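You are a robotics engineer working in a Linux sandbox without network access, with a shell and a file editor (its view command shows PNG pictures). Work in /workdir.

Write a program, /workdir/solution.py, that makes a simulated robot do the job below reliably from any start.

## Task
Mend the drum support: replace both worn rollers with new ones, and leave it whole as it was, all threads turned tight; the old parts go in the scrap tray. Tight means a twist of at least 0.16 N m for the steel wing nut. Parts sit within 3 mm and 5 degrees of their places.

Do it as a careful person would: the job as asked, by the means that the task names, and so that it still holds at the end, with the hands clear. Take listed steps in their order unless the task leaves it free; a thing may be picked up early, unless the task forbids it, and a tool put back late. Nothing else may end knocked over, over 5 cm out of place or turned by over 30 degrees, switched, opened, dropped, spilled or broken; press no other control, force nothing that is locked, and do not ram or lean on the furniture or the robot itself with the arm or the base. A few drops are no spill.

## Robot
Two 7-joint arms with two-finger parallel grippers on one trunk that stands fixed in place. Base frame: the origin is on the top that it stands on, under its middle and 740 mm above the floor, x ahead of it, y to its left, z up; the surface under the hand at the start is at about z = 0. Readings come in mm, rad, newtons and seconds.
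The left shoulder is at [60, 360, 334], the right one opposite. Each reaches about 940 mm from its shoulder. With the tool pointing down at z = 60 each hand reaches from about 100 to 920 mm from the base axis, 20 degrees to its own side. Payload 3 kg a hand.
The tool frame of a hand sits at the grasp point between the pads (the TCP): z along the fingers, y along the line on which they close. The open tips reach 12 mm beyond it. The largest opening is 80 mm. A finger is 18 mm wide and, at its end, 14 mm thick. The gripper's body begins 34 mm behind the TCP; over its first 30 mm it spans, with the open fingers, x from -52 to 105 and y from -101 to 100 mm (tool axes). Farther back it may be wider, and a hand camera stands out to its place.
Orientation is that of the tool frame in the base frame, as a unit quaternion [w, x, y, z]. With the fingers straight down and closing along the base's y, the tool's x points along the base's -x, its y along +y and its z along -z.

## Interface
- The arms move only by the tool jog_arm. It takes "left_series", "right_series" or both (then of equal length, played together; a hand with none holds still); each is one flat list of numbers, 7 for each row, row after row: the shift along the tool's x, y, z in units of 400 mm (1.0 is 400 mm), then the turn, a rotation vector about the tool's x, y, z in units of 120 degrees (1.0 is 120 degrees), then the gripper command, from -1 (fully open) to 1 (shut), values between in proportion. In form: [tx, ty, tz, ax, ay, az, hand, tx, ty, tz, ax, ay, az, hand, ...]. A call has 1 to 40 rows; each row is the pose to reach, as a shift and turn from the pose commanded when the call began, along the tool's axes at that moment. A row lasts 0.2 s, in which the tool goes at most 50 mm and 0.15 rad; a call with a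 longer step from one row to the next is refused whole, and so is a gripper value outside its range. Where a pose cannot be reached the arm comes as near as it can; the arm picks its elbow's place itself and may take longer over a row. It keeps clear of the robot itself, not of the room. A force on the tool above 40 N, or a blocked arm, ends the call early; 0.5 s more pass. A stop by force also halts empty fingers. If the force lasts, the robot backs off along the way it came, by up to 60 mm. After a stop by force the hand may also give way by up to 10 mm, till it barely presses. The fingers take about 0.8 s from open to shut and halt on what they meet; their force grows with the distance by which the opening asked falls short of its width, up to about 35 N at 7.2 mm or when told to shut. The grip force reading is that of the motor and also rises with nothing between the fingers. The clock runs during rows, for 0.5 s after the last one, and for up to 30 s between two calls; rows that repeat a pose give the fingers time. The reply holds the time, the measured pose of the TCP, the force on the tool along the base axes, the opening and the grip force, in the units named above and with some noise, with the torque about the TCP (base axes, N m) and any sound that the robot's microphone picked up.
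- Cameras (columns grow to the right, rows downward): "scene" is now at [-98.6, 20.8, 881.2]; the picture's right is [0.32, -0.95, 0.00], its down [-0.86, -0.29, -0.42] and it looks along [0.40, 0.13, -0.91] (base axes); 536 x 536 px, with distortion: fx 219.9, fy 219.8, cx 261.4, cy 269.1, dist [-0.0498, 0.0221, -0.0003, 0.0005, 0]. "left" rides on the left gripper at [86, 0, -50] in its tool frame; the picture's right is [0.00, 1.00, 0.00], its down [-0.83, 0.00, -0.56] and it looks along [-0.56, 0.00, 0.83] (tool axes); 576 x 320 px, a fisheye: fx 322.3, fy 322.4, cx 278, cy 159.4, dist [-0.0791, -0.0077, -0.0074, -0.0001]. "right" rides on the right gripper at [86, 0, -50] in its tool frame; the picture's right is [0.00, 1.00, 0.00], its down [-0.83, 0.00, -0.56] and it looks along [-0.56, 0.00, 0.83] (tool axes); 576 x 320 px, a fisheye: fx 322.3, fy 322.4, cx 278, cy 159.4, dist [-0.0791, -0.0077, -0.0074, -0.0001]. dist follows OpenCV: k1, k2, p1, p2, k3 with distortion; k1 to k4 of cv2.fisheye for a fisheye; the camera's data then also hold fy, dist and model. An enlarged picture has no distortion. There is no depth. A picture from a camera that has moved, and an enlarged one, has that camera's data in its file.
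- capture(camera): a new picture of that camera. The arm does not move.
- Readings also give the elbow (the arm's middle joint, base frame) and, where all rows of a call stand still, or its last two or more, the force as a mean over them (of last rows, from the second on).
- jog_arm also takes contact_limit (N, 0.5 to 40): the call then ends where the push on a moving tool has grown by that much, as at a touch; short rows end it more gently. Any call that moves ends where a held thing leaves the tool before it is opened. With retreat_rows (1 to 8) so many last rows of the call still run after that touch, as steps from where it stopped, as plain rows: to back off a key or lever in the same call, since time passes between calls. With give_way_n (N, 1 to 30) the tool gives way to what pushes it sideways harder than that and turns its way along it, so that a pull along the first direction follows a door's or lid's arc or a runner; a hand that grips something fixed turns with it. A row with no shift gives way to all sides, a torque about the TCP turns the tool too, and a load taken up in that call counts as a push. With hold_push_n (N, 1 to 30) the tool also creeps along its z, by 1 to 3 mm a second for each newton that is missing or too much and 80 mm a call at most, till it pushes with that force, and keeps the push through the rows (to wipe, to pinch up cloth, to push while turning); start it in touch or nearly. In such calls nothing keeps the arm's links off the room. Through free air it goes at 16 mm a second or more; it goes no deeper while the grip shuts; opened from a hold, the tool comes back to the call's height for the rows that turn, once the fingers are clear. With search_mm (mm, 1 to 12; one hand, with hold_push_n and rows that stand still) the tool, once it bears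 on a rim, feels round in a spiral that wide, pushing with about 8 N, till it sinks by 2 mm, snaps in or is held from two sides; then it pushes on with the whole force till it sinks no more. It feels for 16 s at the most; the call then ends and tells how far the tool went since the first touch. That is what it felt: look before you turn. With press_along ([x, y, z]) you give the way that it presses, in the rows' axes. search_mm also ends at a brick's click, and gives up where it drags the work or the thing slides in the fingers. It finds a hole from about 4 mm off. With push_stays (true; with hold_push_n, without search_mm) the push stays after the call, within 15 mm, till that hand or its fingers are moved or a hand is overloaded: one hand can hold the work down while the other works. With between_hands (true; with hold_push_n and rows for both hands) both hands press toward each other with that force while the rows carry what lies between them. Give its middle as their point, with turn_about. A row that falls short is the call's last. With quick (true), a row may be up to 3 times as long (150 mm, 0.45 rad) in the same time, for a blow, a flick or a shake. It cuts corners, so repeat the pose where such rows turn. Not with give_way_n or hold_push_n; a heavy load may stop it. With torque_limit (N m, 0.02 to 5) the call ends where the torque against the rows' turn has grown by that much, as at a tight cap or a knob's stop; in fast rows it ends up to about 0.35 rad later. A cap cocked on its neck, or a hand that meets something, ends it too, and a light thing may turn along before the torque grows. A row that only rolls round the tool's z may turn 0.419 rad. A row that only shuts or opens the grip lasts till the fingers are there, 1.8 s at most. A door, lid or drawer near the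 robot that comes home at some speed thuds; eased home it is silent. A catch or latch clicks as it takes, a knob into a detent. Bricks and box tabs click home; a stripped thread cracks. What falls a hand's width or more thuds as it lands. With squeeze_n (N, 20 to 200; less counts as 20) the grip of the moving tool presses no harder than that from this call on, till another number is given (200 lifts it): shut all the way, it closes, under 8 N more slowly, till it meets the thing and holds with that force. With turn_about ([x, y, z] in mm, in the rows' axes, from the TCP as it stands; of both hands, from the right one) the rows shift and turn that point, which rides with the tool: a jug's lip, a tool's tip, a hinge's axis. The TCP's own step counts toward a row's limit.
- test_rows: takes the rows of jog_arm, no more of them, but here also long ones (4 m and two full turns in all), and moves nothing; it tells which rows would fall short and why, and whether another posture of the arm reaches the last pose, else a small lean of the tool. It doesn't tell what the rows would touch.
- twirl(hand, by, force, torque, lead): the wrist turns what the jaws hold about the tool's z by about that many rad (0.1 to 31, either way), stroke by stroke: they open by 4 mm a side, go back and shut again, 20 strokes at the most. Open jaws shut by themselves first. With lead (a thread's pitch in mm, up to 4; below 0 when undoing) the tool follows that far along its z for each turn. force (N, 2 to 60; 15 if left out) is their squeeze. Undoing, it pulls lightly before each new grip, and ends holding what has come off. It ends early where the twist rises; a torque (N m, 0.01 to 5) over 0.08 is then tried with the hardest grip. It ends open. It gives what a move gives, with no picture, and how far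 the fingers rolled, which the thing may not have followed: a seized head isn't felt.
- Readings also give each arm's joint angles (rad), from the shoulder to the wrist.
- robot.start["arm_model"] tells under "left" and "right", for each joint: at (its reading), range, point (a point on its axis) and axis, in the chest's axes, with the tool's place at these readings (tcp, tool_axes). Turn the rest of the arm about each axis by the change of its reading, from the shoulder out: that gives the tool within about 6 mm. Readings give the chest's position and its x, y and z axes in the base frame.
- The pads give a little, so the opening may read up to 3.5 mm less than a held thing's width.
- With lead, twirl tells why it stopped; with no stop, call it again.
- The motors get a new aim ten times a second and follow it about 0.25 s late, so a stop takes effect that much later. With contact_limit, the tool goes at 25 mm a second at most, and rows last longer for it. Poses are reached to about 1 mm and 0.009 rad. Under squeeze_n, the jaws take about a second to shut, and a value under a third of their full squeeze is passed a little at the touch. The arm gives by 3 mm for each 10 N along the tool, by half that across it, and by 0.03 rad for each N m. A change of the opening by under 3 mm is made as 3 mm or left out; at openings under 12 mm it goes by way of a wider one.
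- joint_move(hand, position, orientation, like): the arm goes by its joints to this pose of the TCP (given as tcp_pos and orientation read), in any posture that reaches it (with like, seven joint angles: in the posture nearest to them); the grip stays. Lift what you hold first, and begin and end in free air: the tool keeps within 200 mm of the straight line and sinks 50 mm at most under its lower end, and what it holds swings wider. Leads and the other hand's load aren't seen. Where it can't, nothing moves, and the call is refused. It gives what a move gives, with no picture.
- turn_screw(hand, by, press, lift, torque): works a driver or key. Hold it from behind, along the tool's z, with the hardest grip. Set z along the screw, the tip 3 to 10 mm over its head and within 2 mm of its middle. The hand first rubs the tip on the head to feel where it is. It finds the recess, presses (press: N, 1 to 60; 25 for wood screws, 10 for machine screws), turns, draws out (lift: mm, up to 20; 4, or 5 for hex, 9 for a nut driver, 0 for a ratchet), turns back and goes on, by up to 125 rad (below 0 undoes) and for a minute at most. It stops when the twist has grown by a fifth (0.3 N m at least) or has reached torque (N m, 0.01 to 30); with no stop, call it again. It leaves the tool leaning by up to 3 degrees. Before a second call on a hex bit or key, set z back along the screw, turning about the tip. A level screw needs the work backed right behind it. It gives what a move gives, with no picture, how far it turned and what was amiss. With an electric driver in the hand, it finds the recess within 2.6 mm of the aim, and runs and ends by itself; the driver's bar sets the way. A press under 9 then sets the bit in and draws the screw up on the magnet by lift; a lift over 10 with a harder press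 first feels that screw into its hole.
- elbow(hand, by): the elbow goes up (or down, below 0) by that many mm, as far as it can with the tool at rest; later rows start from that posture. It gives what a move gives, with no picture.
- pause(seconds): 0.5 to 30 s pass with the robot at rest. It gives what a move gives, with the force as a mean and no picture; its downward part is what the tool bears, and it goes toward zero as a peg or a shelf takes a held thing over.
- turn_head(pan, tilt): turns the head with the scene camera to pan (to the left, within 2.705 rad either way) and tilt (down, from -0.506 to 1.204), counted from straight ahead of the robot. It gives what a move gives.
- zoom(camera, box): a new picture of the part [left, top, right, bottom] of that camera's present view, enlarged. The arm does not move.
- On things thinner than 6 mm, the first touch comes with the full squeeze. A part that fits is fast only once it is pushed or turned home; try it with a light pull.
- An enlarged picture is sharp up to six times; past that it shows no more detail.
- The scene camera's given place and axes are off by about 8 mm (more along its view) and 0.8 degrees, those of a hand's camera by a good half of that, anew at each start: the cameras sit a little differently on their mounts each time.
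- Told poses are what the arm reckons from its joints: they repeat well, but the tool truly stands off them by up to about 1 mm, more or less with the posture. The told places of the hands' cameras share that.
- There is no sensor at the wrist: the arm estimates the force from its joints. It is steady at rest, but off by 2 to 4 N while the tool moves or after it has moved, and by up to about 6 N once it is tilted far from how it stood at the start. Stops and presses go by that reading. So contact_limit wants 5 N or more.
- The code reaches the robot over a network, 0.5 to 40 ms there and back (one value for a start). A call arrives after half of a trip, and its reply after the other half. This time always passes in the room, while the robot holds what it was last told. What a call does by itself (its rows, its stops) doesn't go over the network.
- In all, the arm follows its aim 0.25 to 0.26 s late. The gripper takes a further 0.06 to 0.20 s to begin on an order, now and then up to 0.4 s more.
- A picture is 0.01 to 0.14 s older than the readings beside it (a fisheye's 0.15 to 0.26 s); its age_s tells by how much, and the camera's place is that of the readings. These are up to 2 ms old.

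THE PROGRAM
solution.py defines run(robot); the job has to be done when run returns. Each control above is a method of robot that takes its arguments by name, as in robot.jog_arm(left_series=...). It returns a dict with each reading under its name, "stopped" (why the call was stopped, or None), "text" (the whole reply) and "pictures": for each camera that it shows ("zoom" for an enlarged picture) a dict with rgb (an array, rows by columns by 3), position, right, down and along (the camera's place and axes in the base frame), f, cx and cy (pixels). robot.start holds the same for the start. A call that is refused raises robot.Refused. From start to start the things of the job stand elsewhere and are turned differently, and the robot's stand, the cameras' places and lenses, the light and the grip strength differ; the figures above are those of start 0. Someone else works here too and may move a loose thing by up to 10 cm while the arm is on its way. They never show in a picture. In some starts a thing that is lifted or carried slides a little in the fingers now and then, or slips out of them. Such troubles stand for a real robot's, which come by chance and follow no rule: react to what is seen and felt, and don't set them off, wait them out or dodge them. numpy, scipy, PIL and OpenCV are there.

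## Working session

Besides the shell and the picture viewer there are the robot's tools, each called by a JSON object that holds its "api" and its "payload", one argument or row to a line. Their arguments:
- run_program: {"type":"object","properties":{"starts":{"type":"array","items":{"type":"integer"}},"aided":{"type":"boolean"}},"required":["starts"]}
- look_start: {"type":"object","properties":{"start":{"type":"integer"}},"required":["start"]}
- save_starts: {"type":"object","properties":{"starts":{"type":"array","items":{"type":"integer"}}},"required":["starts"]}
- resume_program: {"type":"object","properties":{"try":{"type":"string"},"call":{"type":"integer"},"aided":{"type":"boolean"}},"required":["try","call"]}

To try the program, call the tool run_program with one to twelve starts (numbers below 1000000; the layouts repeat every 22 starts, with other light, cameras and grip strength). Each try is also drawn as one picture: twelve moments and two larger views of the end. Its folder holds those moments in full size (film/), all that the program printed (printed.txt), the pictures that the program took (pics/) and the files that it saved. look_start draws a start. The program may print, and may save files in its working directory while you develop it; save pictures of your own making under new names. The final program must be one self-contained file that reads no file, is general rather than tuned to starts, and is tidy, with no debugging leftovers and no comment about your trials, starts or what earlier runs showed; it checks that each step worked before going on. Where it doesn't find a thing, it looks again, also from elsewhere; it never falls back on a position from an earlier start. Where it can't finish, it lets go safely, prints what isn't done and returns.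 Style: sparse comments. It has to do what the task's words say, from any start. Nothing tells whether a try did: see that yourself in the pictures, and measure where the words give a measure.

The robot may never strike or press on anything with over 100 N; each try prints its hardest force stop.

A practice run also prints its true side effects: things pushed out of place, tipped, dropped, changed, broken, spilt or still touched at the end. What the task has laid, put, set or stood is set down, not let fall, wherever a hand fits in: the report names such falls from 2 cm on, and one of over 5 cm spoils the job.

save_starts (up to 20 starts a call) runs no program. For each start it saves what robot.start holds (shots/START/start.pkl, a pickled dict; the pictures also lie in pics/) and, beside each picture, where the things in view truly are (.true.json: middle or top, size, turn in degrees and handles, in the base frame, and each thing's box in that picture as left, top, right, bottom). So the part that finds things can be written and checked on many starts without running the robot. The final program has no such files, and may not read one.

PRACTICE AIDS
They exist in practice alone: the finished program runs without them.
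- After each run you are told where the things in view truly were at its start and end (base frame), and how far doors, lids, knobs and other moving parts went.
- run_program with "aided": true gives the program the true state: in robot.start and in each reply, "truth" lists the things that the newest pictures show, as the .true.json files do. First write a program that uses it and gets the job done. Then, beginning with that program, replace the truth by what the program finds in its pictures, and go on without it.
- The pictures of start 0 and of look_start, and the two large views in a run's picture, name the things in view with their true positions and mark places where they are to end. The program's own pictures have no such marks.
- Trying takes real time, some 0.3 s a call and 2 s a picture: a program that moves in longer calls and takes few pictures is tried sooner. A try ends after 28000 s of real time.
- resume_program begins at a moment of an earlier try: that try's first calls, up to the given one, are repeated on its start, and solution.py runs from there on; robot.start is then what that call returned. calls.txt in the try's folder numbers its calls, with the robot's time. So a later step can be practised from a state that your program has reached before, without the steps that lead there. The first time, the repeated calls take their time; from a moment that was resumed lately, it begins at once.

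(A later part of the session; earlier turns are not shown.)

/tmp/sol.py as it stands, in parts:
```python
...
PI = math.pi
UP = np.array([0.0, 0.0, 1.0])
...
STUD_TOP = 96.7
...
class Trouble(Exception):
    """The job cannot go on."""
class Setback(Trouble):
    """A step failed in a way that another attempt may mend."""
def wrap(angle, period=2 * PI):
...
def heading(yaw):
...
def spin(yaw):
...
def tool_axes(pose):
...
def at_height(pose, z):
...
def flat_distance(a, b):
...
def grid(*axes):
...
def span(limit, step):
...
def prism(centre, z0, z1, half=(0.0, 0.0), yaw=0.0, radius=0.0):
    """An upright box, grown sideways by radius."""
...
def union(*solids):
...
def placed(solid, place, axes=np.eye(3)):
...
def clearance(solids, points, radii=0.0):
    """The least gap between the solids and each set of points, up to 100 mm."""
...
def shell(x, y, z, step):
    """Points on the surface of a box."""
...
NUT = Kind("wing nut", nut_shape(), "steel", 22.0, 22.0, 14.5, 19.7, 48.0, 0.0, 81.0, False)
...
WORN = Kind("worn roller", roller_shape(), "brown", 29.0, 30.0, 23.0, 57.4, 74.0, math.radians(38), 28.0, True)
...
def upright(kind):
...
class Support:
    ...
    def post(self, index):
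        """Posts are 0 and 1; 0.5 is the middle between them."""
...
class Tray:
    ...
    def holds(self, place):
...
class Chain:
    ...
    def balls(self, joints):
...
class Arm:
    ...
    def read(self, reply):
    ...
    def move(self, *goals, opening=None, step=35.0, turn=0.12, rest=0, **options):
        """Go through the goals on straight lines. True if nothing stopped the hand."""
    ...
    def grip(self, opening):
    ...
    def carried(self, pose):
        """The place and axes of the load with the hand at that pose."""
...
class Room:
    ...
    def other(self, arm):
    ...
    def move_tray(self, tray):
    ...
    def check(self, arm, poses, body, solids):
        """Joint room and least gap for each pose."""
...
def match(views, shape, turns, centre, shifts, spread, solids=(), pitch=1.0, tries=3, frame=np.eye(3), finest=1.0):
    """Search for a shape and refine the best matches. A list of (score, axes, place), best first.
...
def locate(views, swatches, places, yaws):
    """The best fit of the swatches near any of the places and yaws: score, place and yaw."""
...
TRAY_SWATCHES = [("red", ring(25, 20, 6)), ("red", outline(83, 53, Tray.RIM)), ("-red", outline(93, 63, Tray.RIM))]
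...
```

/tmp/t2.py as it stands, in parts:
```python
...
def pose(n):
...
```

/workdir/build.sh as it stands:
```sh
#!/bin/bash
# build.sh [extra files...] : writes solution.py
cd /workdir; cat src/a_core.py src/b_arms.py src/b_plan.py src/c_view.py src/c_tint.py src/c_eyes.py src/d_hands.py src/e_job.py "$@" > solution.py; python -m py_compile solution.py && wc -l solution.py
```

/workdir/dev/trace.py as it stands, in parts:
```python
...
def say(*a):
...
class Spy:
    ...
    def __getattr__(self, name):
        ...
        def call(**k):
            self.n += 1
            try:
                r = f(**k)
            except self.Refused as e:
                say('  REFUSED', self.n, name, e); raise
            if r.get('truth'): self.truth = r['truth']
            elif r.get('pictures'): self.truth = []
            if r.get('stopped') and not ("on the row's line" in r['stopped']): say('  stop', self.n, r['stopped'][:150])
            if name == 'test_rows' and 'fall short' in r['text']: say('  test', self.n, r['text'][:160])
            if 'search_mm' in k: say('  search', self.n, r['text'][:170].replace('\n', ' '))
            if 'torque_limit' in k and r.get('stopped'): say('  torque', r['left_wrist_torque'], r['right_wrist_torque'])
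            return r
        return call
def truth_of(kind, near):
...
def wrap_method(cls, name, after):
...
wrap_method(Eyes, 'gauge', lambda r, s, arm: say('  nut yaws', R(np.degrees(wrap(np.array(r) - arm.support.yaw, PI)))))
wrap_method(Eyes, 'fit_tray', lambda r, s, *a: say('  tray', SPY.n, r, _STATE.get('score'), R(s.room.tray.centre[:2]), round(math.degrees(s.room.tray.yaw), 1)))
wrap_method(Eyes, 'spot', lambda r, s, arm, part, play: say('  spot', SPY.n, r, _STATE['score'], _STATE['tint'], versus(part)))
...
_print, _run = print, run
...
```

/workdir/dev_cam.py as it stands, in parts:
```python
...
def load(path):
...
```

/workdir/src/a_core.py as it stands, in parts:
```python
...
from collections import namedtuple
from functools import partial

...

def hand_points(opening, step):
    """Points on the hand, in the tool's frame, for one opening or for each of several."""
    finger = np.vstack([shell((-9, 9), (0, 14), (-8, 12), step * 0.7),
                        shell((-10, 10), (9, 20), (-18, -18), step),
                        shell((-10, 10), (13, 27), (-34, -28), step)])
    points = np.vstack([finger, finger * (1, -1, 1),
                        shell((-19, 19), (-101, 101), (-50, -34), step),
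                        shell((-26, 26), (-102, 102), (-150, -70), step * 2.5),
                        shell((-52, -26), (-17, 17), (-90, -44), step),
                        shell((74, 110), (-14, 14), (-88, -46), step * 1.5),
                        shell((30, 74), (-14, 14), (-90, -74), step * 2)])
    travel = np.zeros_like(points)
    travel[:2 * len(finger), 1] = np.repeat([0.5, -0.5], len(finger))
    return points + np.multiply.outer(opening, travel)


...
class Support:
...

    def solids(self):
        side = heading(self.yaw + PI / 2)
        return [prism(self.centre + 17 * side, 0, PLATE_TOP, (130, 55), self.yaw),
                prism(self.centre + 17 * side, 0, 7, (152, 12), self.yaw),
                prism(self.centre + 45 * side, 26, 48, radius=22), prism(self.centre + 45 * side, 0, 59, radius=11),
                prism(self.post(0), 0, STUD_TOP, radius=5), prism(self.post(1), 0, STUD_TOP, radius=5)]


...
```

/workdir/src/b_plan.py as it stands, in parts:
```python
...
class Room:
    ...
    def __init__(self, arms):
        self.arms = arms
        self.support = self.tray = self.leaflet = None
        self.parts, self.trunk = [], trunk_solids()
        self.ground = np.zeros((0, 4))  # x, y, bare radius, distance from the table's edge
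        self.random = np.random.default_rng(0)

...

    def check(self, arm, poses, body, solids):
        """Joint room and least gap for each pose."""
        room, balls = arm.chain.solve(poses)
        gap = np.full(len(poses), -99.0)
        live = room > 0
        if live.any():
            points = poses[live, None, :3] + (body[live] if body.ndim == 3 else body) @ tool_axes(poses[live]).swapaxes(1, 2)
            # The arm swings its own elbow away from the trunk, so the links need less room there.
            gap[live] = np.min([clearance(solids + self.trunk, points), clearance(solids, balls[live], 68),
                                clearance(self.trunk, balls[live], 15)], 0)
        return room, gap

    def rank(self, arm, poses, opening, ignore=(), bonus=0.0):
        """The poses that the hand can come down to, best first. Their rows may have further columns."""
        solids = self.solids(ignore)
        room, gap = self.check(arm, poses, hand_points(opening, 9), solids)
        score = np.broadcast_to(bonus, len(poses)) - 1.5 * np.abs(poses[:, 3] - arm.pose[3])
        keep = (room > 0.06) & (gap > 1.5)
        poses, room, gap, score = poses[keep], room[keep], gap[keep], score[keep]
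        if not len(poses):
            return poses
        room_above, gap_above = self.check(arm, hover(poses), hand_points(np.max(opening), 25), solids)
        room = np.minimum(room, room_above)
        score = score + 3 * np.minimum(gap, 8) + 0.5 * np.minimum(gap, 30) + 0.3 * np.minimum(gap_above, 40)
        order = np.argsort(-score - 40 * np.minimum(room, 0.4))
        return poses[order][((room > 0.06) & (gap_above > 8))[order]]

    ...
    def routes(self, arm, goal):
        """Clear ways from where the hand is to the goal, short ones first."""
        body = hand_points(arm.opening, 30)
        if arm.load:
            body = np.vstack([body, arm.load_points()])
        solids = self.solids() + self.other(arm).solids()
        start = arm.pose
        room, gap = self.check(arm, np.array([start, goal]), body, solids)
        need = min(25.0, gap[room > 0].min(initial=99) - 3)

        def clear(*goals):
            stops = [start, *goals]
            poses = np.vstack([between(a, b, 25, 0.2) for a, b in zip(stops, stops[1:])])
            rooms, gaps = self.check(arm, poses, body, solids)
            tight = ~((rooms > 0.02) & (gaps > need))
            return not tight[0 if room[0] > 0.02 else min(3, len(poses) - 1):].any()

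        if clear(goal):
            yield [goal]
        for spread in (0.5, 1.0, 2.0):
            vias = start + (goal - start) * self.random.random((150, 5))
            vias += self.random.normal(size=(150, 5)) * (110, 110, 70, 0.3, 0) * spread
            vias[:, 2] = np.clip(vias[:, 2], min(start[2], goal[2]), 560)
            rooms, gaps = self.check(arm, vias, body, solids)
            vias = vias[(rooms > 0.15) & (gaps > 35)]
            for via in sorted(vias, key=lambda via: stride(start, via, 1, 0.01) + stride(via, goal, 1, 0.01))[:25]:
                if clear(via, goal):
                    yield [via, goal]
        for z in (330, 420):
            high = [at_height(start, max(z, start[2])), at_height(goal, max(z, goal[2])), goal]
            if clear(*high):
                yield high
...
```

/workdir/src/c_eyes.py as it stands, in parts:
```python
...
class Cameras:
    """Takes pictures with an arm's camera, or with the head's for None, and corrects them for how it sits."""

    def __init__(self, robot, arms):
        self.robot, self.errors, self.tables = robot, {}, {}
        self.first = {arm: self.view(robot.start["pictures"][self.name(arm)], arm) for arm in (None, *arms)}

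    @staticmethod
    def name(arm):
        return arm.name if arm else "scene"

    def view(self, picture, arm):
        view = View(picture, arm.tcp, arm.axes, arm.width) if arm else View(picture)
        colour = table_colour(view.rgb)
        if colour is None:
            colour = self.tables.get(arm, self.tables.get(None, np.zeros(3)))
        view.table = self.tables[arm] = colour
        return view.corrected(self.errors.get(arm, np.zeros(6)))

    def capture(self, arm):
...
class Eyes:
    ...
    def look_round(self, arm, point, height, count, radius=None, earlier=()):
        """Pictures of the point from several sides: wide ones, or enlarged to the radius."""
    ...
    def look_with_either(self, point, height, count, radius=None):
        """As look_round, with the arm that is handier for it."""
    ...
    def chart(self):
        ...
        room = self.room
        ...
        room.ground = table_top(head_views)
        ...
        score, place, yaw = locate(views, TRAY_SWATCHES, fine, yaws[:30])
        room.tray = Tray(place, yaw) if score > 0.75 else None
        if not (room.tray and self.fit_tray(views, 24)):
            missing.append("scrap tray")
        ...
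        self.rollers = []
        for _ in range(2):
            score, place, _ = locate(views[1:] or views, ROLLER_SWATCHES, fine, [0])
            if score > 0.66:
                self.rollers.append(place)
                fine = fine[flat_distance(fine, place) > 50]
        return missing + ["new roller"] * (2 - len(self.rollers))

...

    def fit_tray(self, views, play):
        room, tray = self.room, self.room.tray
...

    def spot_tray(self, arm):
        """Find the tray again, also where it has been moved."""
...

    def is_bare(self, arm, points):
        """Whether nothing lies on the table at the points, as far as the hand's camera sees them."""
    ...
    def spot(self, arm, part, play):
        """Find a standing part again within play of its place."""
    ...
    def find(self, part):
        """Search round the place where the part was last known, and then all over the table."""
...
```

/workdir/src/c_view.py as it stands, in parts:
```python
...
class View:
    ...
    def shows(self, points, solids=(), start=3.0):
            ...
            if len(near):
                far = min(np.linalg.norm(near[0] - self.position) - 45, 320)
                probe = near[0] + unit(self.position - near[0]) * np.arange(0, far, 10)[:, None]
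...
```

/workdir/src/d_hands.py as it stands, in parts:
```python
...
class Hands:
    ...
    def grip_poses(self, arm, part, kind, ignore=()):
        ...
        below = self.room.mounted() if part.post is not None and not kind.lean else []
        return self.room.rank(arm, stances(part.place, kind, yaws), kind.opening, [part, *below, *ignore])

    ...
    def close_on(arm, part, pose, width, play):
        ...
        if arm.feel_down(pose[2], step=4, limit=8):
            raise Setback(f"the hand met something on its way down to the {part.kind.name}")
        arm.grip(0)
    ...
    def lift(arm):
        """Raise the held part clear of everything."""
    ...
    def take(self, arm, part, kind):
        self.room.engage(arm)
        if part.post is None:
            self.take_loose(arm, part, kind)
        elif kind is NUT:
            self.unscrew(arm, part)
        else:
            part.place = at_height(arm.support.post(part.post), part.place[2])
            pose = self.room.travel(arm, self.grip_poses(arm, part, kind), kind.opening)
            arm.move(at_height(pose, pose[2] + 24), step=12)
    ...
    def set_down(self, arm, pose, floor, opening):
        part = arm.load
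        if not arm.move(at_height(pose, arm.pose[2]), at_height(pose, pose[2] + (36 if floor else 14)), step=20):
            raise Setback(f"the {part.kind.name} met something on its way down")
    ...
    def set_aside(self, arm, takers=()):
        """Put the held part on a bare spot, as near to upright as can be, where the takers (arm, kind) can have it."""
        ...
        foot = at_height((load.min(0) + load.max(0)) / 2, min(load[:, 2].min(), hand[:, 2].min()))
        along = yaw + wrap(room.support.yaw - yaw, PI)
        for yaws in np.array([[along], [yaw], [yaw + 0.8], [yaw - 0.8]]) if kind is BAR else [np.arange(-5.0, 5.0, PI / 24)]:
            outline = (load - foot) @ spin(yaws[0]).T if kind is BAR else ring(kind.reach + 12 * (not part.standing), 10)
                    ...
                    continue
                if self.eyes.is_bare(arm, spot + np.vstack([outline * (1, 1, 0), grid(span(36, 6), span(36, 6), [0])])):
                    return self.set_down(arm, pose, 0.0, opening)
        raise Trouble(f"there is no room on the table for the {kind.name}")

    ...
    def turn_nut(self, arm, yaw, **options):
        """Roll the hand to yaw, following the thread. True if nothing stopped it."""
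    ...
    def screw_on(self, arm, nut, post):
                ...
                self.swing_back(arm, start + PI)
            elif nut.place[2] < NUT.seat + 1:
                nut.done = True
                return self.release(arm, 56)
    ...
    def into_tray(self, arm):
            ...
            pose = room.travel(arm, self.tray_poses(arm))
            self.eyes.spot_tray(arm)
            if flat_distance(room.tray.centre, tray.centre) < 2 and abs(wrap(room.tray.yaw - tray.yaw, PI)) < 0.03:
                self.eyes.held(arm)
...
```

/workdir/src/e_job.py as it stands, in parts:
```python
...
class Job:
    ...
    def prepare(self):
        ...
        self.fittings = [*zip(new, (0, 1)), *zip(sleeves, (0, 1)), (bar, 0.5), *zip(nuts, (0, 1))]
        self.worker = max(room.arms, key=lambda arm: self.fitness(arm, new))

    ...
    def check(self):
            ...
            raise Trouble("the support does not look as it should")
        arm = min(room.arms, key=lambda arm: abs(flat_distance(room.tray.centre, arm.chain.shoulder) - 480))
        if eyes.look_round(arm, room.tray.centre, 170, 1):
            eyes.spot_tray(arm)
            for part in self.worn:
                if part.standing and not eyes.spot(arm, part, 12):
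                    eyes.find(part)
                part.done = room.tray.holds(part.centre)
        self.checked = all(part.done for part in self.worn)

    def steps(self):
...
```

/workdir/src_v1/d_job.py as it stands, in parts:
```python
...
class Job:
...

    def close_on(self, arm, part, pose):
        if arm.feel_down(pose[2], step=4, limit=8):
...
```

```bash
cd /workdir && cp -r src src_v2 && python - <<'E'
import re
def sub(f,a,b,n=1):
    s=open(f).read(); assert s.count(a)>=1,(f,a); assert n!=1 or s.count(a)==1,(f,a,s.count(a)); open(f,'w').write(s.replace(a,b))
A,P,V,EY,H,J=['src/%s.py'%n for n in 'a_core b_plan c_view c_eyes d_hands e_job'.split()]
sub(A,'''def hand_points(opening, step):''','''# The boxes of the hand's body and camera in the tool's frame, each with how coarsely it may be sampled.
HAND_BOXES = [((-19, 19), (-101, 101), (-50, -34), 1), ((-26, 26), (-102, 102), (-95, -65), 2.5),
              ((-36, 36), (-105, 105), (-160, -95), 2.5), ((-52, -26), (-17, 17), (-90, -44), 1),
              ((74, 110), (-14, 14), (-88, -46), 1.5), ((30, 74), (-14, 14), (-90, -74), 2)]
HAND_BODY = union(*(prism((sum(x) / 2, 0), *z, (np.ptp(x) / 2, y[1])) for x, y, z, _ in HAND_BOXES))


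def hand_points(opening, step):''')
sub(A,'''    points = np.vstack([finger, finger * (1, -1, 1),
                        shell((-19, 19), (-101, 101), (-50, -34), step),
                        shell((-26, 26), (-102, 102), (-150, -70), step * 2.5),
                        shell((-52, -26), (-17, 17), (-90, -44), step),
                        shell((74, 110), (-14, 14), (-88, -46), step * 1.5),
                        shell((30, 74), (-14, 14), (-90, -74), step * 2)])
''','''    points = np.vstack([finger, finger * (1, -1, 1), *(shell(x, y, z, step * coarse) for x, y, z, coarse in HAND_BOXES)])
''')
sub(A,'''    def solids(self):
        side = heading(self.yaw + PI / 2)''','''    def tips(self):
        """Points on the axes of the posts, which are thin enough to pass between the points of the hand."""
        return np.array([self.post(i) + UP * (STUD_TOP - depth) for i in (0, 1) for depth in (4, 14, 24, 34)])

    def solids(self):
        side = heading(self.yaw + PI / 2)''')
sub(P,'''        self.random = np''','''        self.snags = {arm: [] for arm in arms}  # poses that the hand was stopped short of
        self.random = np''')
sub(P,'''    def check(self, arm, poses, body, solids):''','''    def check(self, arm, poses, body, solids, partner=()):''')
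sub(P,'''            points = poses[live, None, :3] + (body[live] if body.ndim == 3 else body) @ tool_axes(poses[live]).swapaxes(1, 2)
            # The arm swings its own elbow away from the trunk, so the links need less room there.
            gap[live] = np.min([clearance(solids + self.trunk, points), clearance(solids, balls[live], 68),
                                clearance(self.trunk, balls[live], 15)], 0)
''','''            tcp, axes, balls = poses[live, None, :3], tool_axes(poses[live]), balls[live]
            points = tcp + (body[live] if body.ndim == 3 else body) @ axes.swapaxes(1, 2)
            # The robot itself keeps its links off the trunk and the other arm, so those count for less.
            gap[live] = np.min([clearance(solids + self.trunk, points), clearance(solids, balls, 68),
                                clearance([HAND_BODY], (self.support.tips() - tcp) @ axes, 5), clearance(self.trunk, balls, 15),
                                np.maximum(np.minimum(clearance(partner, points), clearance(partner, balls, 68)), 15)], 0)
''')
sub(P,'''ignore=(), bonus=0.0):''','''ignore=(), bonus=0.0, need=1.5):''')
sub(P,'''        score = np.broadcast_to(bonus''','''        for snag in self.snags[arm]:
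            near = (np.abs(poses[:, :5] - snag) < (10, 10, 10, 0.35, 0.2)).all(1)
            gap[near] = np.minimum(gap[near], 5) - 2
        score = np.broadcast_to(bonus''')
sub(P,'''(gap > 1.5)''','''(gap > need)''')
sub(P,'''        solids = self.solids() + self.other(arm).solids()
        start = arm.pose
        room, gap = self.check(arm, np.array([start, goal]), body, solids)
        need = min(25.0, gap[room > 0].min(initial=99) - 3)
''','''        check = partial(self.check, arm, body=body, solids=self.solids(), partner=self.other(arm).solids())
        start, ends = arm.pose, np.array([arm.pose, goal])
        room, gap = check(ends)
        gap[room <= 0] = 10
''')
sub(P,'''            rooms, gaps = self.check(arm, poses, body, solids)
            tight = ~((rooms > 0.02) & (gaps > need))
''','''            rooms, gaps = check(poses)
            need = (gap - 3 + 0.1 * np.linalg.norm(poses[:, None, :3] - ends[:, :3], axis=2)).min(1)
            tight = ~((rooms > 0.02) & (gaps > np.minimum(need, 25)))
''')
sub(P,'''rooms, gaps = self.check(arm, vias, body, solids)''','''rooms, gaps = check(vias)''')
sub(V,'''far = min(np.linalg.norm(near[0] - self.position) - 45, 320)''','''far = min(np.linalg.norm(near - self.position, axis=1).max() - 45, 320)''')
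# tray
sub(EY,'''        view.table = self.tables[arm] = colour
''','''        view.arm, view.table, self.tables[arm] = arm, colour, colour
''')
sub(EY,'''        if not (room.tray and self.fit_tray(views, 24)):''','''        if not room.tray:''')
sub(EY,'''score > 0.75 else None''','''score > 0.8 else None''')
s=open(EY).read(); i=s.index('    def fit_tray('); j=s.index('    def is_bare(')
s=s[:i]+'''    def spot_tray(self, view):
        """Find the tray again, also where it has been moved."""
        room = self.room
        loads = [placed(arm.load.kind.shape.solid, *arm.carried(arm.pose)) for arm in room.arms if arm.load]

        def fit(place, yaw):
            return match([view], Tray.SHAPE, spin(yaw + span(0.08, 0.02)), place + Tray.SHAPE.middle, grid(span(20, 1.5), span(20, 1.5), [0]),
                         [4, 4, 0.3, 0.003, 0.003, 0.05], loads, pitch=1.5, tries=5, finest=1.5)[0]
        found = fit(room.tray.centre, room.tray.yaw)
        if found[0] < 0.5:
            places = room.tray.centre + grid(span(136, 8), span(136, 8), [0])
            score, place, yaw = locate([view], TRAY_SWATCHES, places, np.arange(30) * PI / 30)
            found = max(found, fit(place, yaw), key=lambda result: result[0])
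            if found[0] < 0.38:
                if score > 0.6:
                    room.move_tray(Tray(place, yaw))
                return False
        room.move_tray(Tray(found[2], math.atan2(found[1][1, 0], found[1][0, 0])))
        return True

    def visit_tray(self):
        """Take a close look at the tray. Returns the arm that hovers over it."""
        for height in (190, 260, 340):
            for view in self.look_with_either(self.room.tray.centre, height, 1):
                if self.spot_tray(view):
                    return view.arm
        raise Trouble("the scrap tray is not to be seen")

'''+s[j:]
open(EY,'w').write(s)
sub(H,'''            self.eyes.spot_tray(arm)
            if flat''','''            if not self.eyes.spot_tray(self.eyes.cameras.capture(arm)):
                self.set_aside(arm, [(arm, upright(WORN))])
                return self.eyes.visit_tray()
            if flat''')
sub(J,'''        arm = min(room.arms, key=lambda arm: abs(flat_distance(room.tray.centre, arm.chain.shoulder) - 480))
        if eyes.look_round(arm, room.tray.centre, 170, 1):
            eyes.spot_tray(arm)
            for part in self.worn:
                if part.standing and not eyes.spot(arm, part, 12):
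                    eyes.find(part)
                part.done = room.tray.holds(part.centre)
''','''        for part in self.worn:
            arm = eyes.visit_tray()
            if part.standing and not eyes.spot(arm, part, 12):
                eyes.find(part)
            part.done = room.tray.holds(part.centre)
''')
sub(J,'''        self.worker = max(''','''        eyes.visit_tray()
        self.worker = max(''')
sub(H,'''kind.opening, [part, *below, *ignore])''','''kind.opening, [part, *below, *ignore],
                              need=4 if part.post is None else 1.5)''')
sub(H,'''    @staticmethod
    def close_on(arm, part''','''    def close_on(self, arm, part''')
sub(H,'''            raise Setback(f"the hand met something''','''            self.room.snags[arm].append(pose)
            raise Setback(f"the hand met something''')
sub(H,'''at_height(pose, pose[2] + (36 if floor else 14)), step=20):''','''at_height(pose, pose[2] + 36), step=20):''')
sub(H,'''        along = yaw + wrap(room.support.yaw - yaw, PI)
''','''        along, doubts = yaw + wrap(room.support.yaw - yaw, PI), 0
''')
sub(H,'''                if self.eyes.is_bare(arm, spot + np.vstack([outline * (1, 1, 0), grid(span(36, 6), span(36, 6), [0])])):
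                    return self.set_down(arm, pose, 0.0, opening)
''','''                if doubts == 5 or self.eyes.is_bare(arm, spot + np.vstack([outline * (1, 1, 0), grid(span(36, 6), span(36, 6), [0])])):
                    return self.set_down(arm, pose, 0.0, opening)
                doubts += 1
''')
sub(H,'''            try:
                if part.post is None:
                    self.lift(arm)
                    self.set_aside(arm)
            except Trouble:
                pass
''','''            for _ in range(2):
                if arm.load and part.post is None:
                    with suppress(Trouble):
                        self.lift(arm)
                        self.set_aside(arm)
''')
sub(A,'''from functools''','''from contextlib import suppress
from functools''')
T='dev/trace.py'
sub(T,'''wrap_method(Eyes, 'fit_tray',''','''wrap_method(Eyes, 'spot_tray',''')
sub(T,'''lambda r, arm, part, pose, *a: say('  closed\'''','''lambda r, s, arm, part, pose, *a: say('  closed\'''')
E
cat > dev/e14.py <<'E'
def experiment(robot):
    arm = Arm(robot, 'left'); arm.opening = 0
    def show(tag):
        r = robot.pause(seconds=0.5); arm.read(r)
        yaw = math.atan2(arm.axes[1, 1], arm.axes[0, 1])
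        _print(tag, 'yaw', round(yaw, 3), 'Tz', r['left_wrist_torque'][2], 'F', r['left_force'], arm.width)
    show('after stop')
    arm.grip(56); show('open'); arm.grip(0); show('shut')
    for k in range(14):
        arm.move(arm.pose + (0, 0, 0, 0.008 if k < 9 else 0.04, 0), rest=1); show('undo')
E
./build.sh dev/trace.py dev/e14.py
```

```text
2163 solution.py
```

{"api": "resume_program", "payload": {
  "try": "022_start2",
  "call": 524
}}

```text
start 2: the program ran to its end; ended at 910 s after 33 calls; force stops 0; side effects: drum nut is still touched; picture: runs/024_start2/film.png
truly, at the start (base frame, mm): new roller middle [284.0, -68.0, 15.0], turned 16.0 degrees; spacer sleeve middle [407.0, 244.0, 67.0], turned -135.0 degrees; new roller middle [156.0, -51.0, 15.0], turned 126.0 degrees; spacer sleeve middle [279.0, 117.0, 67.0], turned -135.0 degrees; tie bar middle [343.0, 180.0, 86.0], turned -135.0 degrees; idler pulley middle [375.0, 148.0, 37.0], turned -135.0 degrees; steel wing nut middle [407.0, 244.0, 92.0], turned -135.0 degrees; steel wing nut middle [279.0, 117.0, 92.0], turned -135.0 degrees; pulley clip middle [375.0, 148.0, 52.0], turned -135.0 degrees; worn roller middle [407.0, 244.0, 43.0], turned -135.0 degrees; worn roller middle [279.0, 117.0, 43.0], turned -135.0 degrees; drum scrap top [557.0, 375.0, 4.0], turned -122.0 degrees; drum support leaflet middle [586.0, 54.0, 133.0], turned -134.0 degrees; scrap tray middle [557.0, 375.0, 18.0], turned -122.0 degrees
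truly, at the end (base frame, mm): new roller middle [279.0, 117.0, 43.0], turned 16.0 degrees; spacer sleeve middle [406.0, 244.0, 67.0], turned -106.0 degrees; new roller middle [406.0, 243.0, 43.0], turned 126.0 degrees; spacer sleeve middle [279.0, 116.0, 67.0], turned -78.0 degrees; tie bar middle [344.0, 180.0, 86.0], turned -135.0 degrees; idler pulley middle [375.0, 148.0, 37.0], turned -135.0 degrees; steel wing nut middle [407.0, 244.0, 92.0], turned -136.0 degrees; pulley clip middle [375.0, 148.0, 52.0], turned -135.0 degrees; worn roller middle [540.0, 344.0, 19.0], turned 35.0 degrees; worn roller middle [573.0, 400.0, 19.0], turned -44.0 degrees; drum scrap top [558.0, 375.0, 4.0], turned -122.0 degrees; drum support leaflet middle [586.0, 54.0, 133.0], turned -134.0 degrees; scrap tray middle [558.0, 375.0, 18.0], turned -122.0 degrees
after stop yaw -1.551 Tz -0.12 F [0.2, -1.0, 1.1] 21.1
open yaw -1.551 Tz -0.06 F [-0.1, -1.3, 1.0] 56.0
shut yaw -1.551 Tz -0.03 F [0.1, -1.3, 1.2] 21.1
undo yaw -1.545 Tz -0.13 F [-0.4, -1.1, 1.0] 21.1
undo yaw -1.541 Tz -0.18 F [-0.1, -0.8, 1.1] 21.1
undo yaw -1.533 Tz -0.14 F [0.6, -0.8, 1.1] 21.1
undo yaw -1.523 Tz -0.13 F [0.7, -0.4, 0.9] 21.1
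undo yaw -1.517 Tz -0.11 F [0.8, -1.0, 0.8] 21.1
undo yaw -1.507 Tz -0.16 F [0.0, -0.7, 0.6] 21.1
undo yaw -1.501 Tz -0.1 F [-0.6, -0.3, 1.1] 21.1
undo yaw -1.489 Tz -0.12 F [-0.6, 0.0, 0.5] 20.9
undo yaw -1.483 Tz -0.14 F [-0.2, -0.4, 0.1] 20.9
undo yaw -1.439 Tz -0.11 F [0.0, -0.4, 0.2] 20.7
undo yaw -1.403 Tz -0.17 F [0.2, 0.9, -0.7] 20.5
undo yaw -1.364 Tz -0.2 F [-0.3, -0.9, -0.8] 20.3
undo yaw -1.322 Tz -0.09 F [-0.2, -0.8, -0.3] 20.1
undo yaw -1.278 Tz -0.19 F [0.0, -2.0, -0.4] 19.9
```

```bash
cd /workdir && cat > dev/e14.py <<'E'
def experiment(robot):
    arm = Arm(robot, 'left'); arm.opening = 0
    def show():
        r = robot.pause(seconds=1.0); arm.read(r)
        yaw = math.atan2(arm.axes[1, 1], arm.axes[0, 1])
        t = truth_of(NUT, arm.tcp) if robot.capture(camera='left') else None
        return f"{math.degrees(yaw):.1f}/{r['left_wrist_torque'][2]:.2f}/{arm.width}/{t and t.get('turn', t.get('yaw'))}"
    out = [show()]
    for k in range(34):
        arm.move(arm.pose + (0, 0, 0, 0.04, 0), rest=1); out.append(show())
    _print('hand yaw/Tz/width/nut yaw:', ' '.join(out))
E
./build.sh dev/trace.py dev/e14.py
```

```text
2164 solution.py
```

{"api": "resume_program", "payload": {
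  "try": "022_start2",
  "call": 524,
  "aided": true
}}

```text
start 2: the program ran to its end; ended at 962 s after 104 calls; force stops 0; side effects: drum nut is still touched; picture: runs/025_start2/film.png
truly, at the start (base frame, mm): new roller middle [284.0, -68.0, 15.0], turned 16.0 degrees; spacer sleeve middle [407.0, 244.0, 67.0], turned -135.0 degrees; new roller middle [156.0, -51.0, 15.0], turned 126.0 degrees; spacer sleeve middle [279.0, 117.0, 67.0], turned -135.0 degrees; tie bar middle [343.0, 180.0, 86.0], turned -135.0 degrees; idler pulley middle [375.0, 148.0, 37.0], turned -135.0 degrees; steel wing nut middle [407.0, 244.0, 92.0], turned -135.0 degrees; steel wing nut middle [279.0, 117.0, 92.0], turned -135.0 degrees; pulley clip middle [375.0, 148.0, 52.0], turned -135.0 degrees; worn roller middle [407.0, 244.0, 43.0], turned -135.0 degrees; worn roller middle [279.0, 117.0, 43.0], turned -135.0 degrees; drum scrap top [557.0, 375.0, 4.0], turned -122.0 degrees; drum support leaflet middle [586.0, 54.0, 133.0], turned -134.0 degrees; scrap tray middle [557.0, 375.0, 18.0], turned -122.0 degrees
truly, at the end (base frame, mm): new roller middle [279.0, 117.0, 43.0], turned 16.0 degrees; new roller middle [406.0, 243.0, 43.0], turned 126.0 degrees; spacer sleeve middle [279.0, 116.0, 67.0], turned -78.0 degrees; tie bar middle [344.0, 180.0, 86.0], turned -135.0 degrees; idler pulley middle [375.0, 148.0, 37.0], turned -135.0 degrees; steel wing nut middle [407.0, 244.0, 92.0], turned -136.0 degrees; steel wing nut middle [279.0, 117.0, 93.0], turned -80.0 degrees; pulley clip middle [375.0, 148.0, 52.0], turned -135.0 degrees; worn roller middle [540.0, 344.0, 19.0], turned 35.0 degrees; worn roller middle [573.0, 400.0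, 19.0], turned -44.0 degrees; drum scrap top [558.0, 375.0, 4.0], turned -122.0 degrees; drum support leaflet middle [586.0, 54.0, 133.0], turned -134.0 degrees; scrap tray middle [558.0, 375.0, 18.0], turned -122.0 degrees
hand yaw/Tz/width/nut yaw: -88.9/-0.09/21.1/-137.0 -87.0/-0.07/21.1/-137.0 -84.5/-0.04/20.9/-137.0 -82.3/-0.03/20.7/-137.0 -79.9/-0.16/20.5/-137.0 -77.7/-0.12/20.3/-137.0 -75.3/-0.06/20.1/-137.0 -72.5/0.02/19.9/-137.0 -70.8/-0.25/19.8/-137.0 -68.6/-0.38/19.8/-137.0 -66.7/-0.33/19.8/-135.0 -64.2/-0.27/19.8/-133.0 -61.8/-0.20/19.8/-131.0 -59.7/-0.24/19.8/-129.0 -57.1/-0.38/19.8/-126.0 -54.8/-0.42/19.8/-124.0 -52.6/-0.36/19.8/-122.0 -50.4/-0.22/19.8/-120.0 -48.1/-0.20/19.8/-117.0 -45.5/-0.20/19.8/-115.0 -43.1/-0.18/19.8/-112.0 -41.0/-0.17/19.8/-110.0 -38.7/-0.16/19.8/-108.0 -36.4/-0.15/19.8/-105.0 -34.2/-0.09/19.8/-103.0 -31.6/-0.14/19.8/-100.0 -29.3/-0.16/19.8/-98.0 -27.2/-0.18/19.8/-96.0 -25.1/-0.21/19.8/-94.0 -22.4/-0.05/19.8/-91.0 -20.1/-0.20/19.8/-89.0 -18.0/-0.23/19.8/-87.0 -15.9/-0.18/19.8/-85.0 -13.2/-0.13/19.8/-82.0 -11.2/-0.16/19.8/-80.0
```

```bash
cd /workdir && ls dev runs | tr '\n' ' '; echo; grep -l -i -E "crack|strip" -r runs/*/printed.txt runs/*/trace.txt 2>/dev/null; grep -n -E "torque_limit|twirl" -r dev/*.py src_v1/*.py | cut -c1-220; for f in runs/00[1-9]*/printed.txt runs/01[0-2]*/printed.txt; do c=$(grep -c -i -E "torque|twist|tight" $f); echo -n "$f:$c "; done
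```

```text
dev: barfit.py cal.py col.py col2.py e1.py e10.py e11.py e12.py e13.py e14.py e2.py e3.py e4.py e5.py e6.py e7.py e8.py e9.py fing.py kin.py lg.py lg2.py lib0.py look1.py meas1.py meas2.py meas3.py mock.py near.py old_t_eyes.py pv.py shapefit.py surv.py sus.py sus2.py t1.py t2.py trace.py tv.py  runs: 003_start9 004_start0 005_start0 006_start0 007_start0 008_start0 009_start0 010_start0 011_start0 012_start0 014_start0 015_start20 016_start0 016_start5 017_start0 017_start5 018_start12 019_start0 019_start1 019_start12 019_start14 019_start2 019_start4 020_start21 020_start3 020_start6 020_start7 021_start0 022_start1 022_start2 022_start3 022_start4 022_start5 022_start6 023_start6 024_start2 025_start2 
dev/e8.py:24:            L.go(P+z*Z); L.go(yaw=y1-math.pi,turn=.4 if k<10 else .14,torque_limit=0.5); st=L.r['stopped']
dev/trace.py:29:            if 'torque_limit' in k and r.get('stopped'): say('  torque', r['left_wrist_torque'], r['right_wrist_torque'])
src_v1/d_job.py:233:            done = arm.move(pose, turn=0.39 if total + turned < 10 * PI else 0.14, torque_limit=0.5)
runs/003_start9/printed.txt:1 runs/004_start0/printed.txt:1 runs/005_start0/printed.txt:0 runs/006_start0/printed.txt:0 runs/007_start0/printed.txt:17 runs/008_start0/printed.txt:0 runs/009_start0/printed.txt:2 runs/010_start0/printed.txt:0 runs/011_start0/printed.txt:0 runs/012_start0/printed.txt:1 
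```

```bash
cd /workdir && cat runs/007_start0/printed.txt | cut -c1-260 | head -50; grep -i -E "torque|twist|tight" runs/009_start0/printed.txt runs/012_start0/printed.txt | cut -c1-400; ls -d runs/* | wc -l; ls *.md notes* 2>/dev/null
```

```text
shut yaw cmd -112.5 meas -112.6 tz 0.06 fz 1.4 w 19.7 [([279.0, 117.0, 92.0], -135.0, 0)]  []
undo yaw cmd -109.5 meas -110.0 tz -0.33 fz 1.6 w 19.7 [([279.0, 117.0, 92.0], -134.0, 0)]  []
undo yaw cmd -106.5 meas -107.2 tz -0.3 fz 0.3 w 19.7 [([279.0, 117.0, 92.0], -131.0, 0)]  []
undo yaw cmd -102.5 meas -102.9 tz -0.24 fz 0.7 w 19.7 [([279.0, 117.0, 92.0], -127.0, 0)]  []
undo yaw cmd -97.5 meas -97.9 tz -0.21 fz -0.7 w 19.7 [([279.0, 117.0, 92.0], -122.0, 0)]  []
undo yaw cmd -92.5 meas -92.8 tz -0.01 fz 0.2 w 19.7 [([279.0, 117.0, 93.0], -117.0, 0)]  []
undo yaw cmd -82.5 meas -82.3 tz 0.01 fz 0.7 w 19.7 [([279.0, 117.0, 93.0], -106.0, 0)]  []
undo yaw cmd -67.5 meas -67.4 tz 0.04 fz 1.9 w 19.7 [([279.0, 117.0, 93.0], -91.0, 0)]  []
tighten yaw cmd -82.5 meas -82.3 tz -0.15 fz 0.9 w 19.7 [([279.0, 117.0, 93.0], -106.0, 0)]  []
tighten yaw cmd -92.5 meas -92.5 tz 0.07 fz 0.6 w 19.7 [([279.0, 117.0, 93.0], -116.0, 0)]  []
tighten yaw cmd -102.5 meas -102.1 tz 0.18 fz 0.0 w 19.7 [([279.0, 117.0, 92.0], -124.0, 0)]  []
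tighten yaw cmd -107.5 meas -106.8 tz 0.17 fz 0.8 w 19.7 [([279.0, 117.0, 92.0], -128.0, 0)]  []
tighten yaw cmd -112.5 meas -112.0 tz 0.25 fz 1.5 w 19.7 [([279.0, 117.0, 92.0], -133.0, 0)]  []
tighten yaw cmd -115.5 meas -114.7 tz 0.33 fz 0.7 w 19.8 [([279.0, 117.0, 92.0], -135.0, 0)]  []
tighten yaw cmd -118.5 meas -117.6 tz 0.31 fz 0.7 w 20.0 [([279.0, 117.0, 92.0], -135.0, 0)]  []
tighten yaw cmd -121.5 meas -120.7 tz 0.3 fz 0.9 w 20.3 [([279.0, 117.0, 92.0], -135.0, 0)]  []
tighten yaw cmd -124.5 meas -123.9 tz 0.25 fz 1.6 w 20.6 [([279.0, 117.0, 92.0], -135.0, 0)]  []
tighten yaw cmd -128.5 meas -128.0 tz 0.18 fz 0.7 w 21.0 [([279.0, 117.0, 92.0], -135.0, 0)]  []
tighten yaw cmd -132.5 meas -132.2 tz 0.18 fz 0.4 w 21.0 [([279.0, 117.0, 92.0], -135.0, 0)]  []
tighten yaw cmd -137.5 meas -137.2 tz 0.01 fz 1.7 w 21.0 [([279.0, 117.0, 92.0], -135.0, 0)]  []
tighten yaw cmd -142.5 meas -142.2 tz -0.04 fz 0.4 w 21.0 [([279.0, 117.0, 92.0], -135.0, 0)]  []
tighten yaw cmd -152.5 meas -152.8 tz -0.17 fz 0.4 w 20.0 [([279.0, 117.0, 92.0], -135.0, 0)]  []
tighten yaw cmd -162.5 meas -161.9 tz 0.45 fz 1.3 w 20.0 [([279.0, 117.0, 92.0], -135.0, 0)]  []
tighten yaw cmd -172.5 meas -172.0 tz 0.25 fz 1.4 w 20.8 [([279.0, 117.0, 92.0], -135.0, 0)]  []
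tighten yaw cmd -182.5 meas -179.5 tz 1.64 fz 0.1 w 21.6 [([279.0, 117.0, 92.0], -135.0, 0)]  []
open yaw cmd -182.5 meas 177.5 tz -0.08 fz -1.6 w 55.7 [([279.0, 117.0, 92.0], -135.0, 0)]  []
16 pull 3.3 -0.8 [([407.0, 244.0, 105.0], 45.0, 0)]
lift: t=191.3 p=[406.3 243.4 136.5] e=[-0.3 -0.2  1. ] ypr=[67.6  0.   0. ] f=[ 1.3  0.1 -1.1] tq=[ 0.03 -0.03 -0.12] w=19.4 gf=35.0  
[([406.0, 244.0, 130.0], 45.0, 0)]
runs/009_start0/printed.txt:left_wrist_torque: [0.17, -0.19, 0.01]
runs/009_start0/printed.txt:right_wrist_torque: [-0.03, 0.08, 0.0]
runs/012_start0/printed.txt:13 z 100.4 fz 1.1 tz 0.07 yaw -44 w 20.8 [([407.0, 244.0, 92.0], -2.0, 0)] stopped in row 9 (left hand): the torque grew by the amount asked; the commanded pose is n
37
```

```bash
cd /workdir && cat > dev/ed.py <<'E'
def sub(f,a,b,n=1):
    f={'A':'src/a_core.py','B':'src/b_arms.py','P':'src/b_plan.py','V':'src/c_view.py','C':'src/c_tint.py','E':'src/c_eyes.py','H':'src/d_hands.py','J':'src/e_job.py','T':'dev/trace.py'}.get(f,f)
    s=open(f).read(); assert s.count(a)==n,(f,a,s.count(a)); open(f,'w').write(s.replace(a,b))
def cut(f,a,z,b):
    f={'A':'src/a_core.py','B':'src/b_arms.py','P':'src/b_plan.py','V':'src/c_view.py','C':'src/c_tint.py','E':'src/c_eyes.py','H':'src/d_hands.py','J':'src/e_job.py','T':'dev/trace.py'}.get(f,f)
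    s=open(f).read(); i=s.index(a); j=s.index(z,i+1) if z else len(s); open(f,'w').write(s[:i]+b+s[j:])
E
PYTHONPATH=dev python - <<'E'
from ed import *
sub('H','''            elif nut.place[2] < NUT.seat + 1:
''','''            elif nut.place[2] < NUT.seat + 1 and not self.turn_nut(arm, arm.pose[3] - 0.15, turn=0.025, torque_limit=0.4):
''')
sub('T','''            if 'search_mm' in k: say('  search', self.n, r['text'][:170].replace('\\n', ' '))
''','''            for line in r.get('text', '').split('\\n'):
                if any(w in line for w in ('sound', 'heard', 'thud', 'crack', 'click')): say('  SOUND', self.n, line[:120])
''')
sub('T','''say('  torque', r['left_wrist_torque'], r['right_wrist_torque'])''','''say('  torque', r['left_wrist_torque'][2], r['right_wrist_torque'][2], r['stopped'][:18])''')
sub('T','''not ("on the row's line" in r['stopped'])''','''not ("on the row's line" in r['stopped'] or 'torque grew' in r['stopped'])''')
E
./build.sh dev/trace.py
```

```text
2154 solution.py
```

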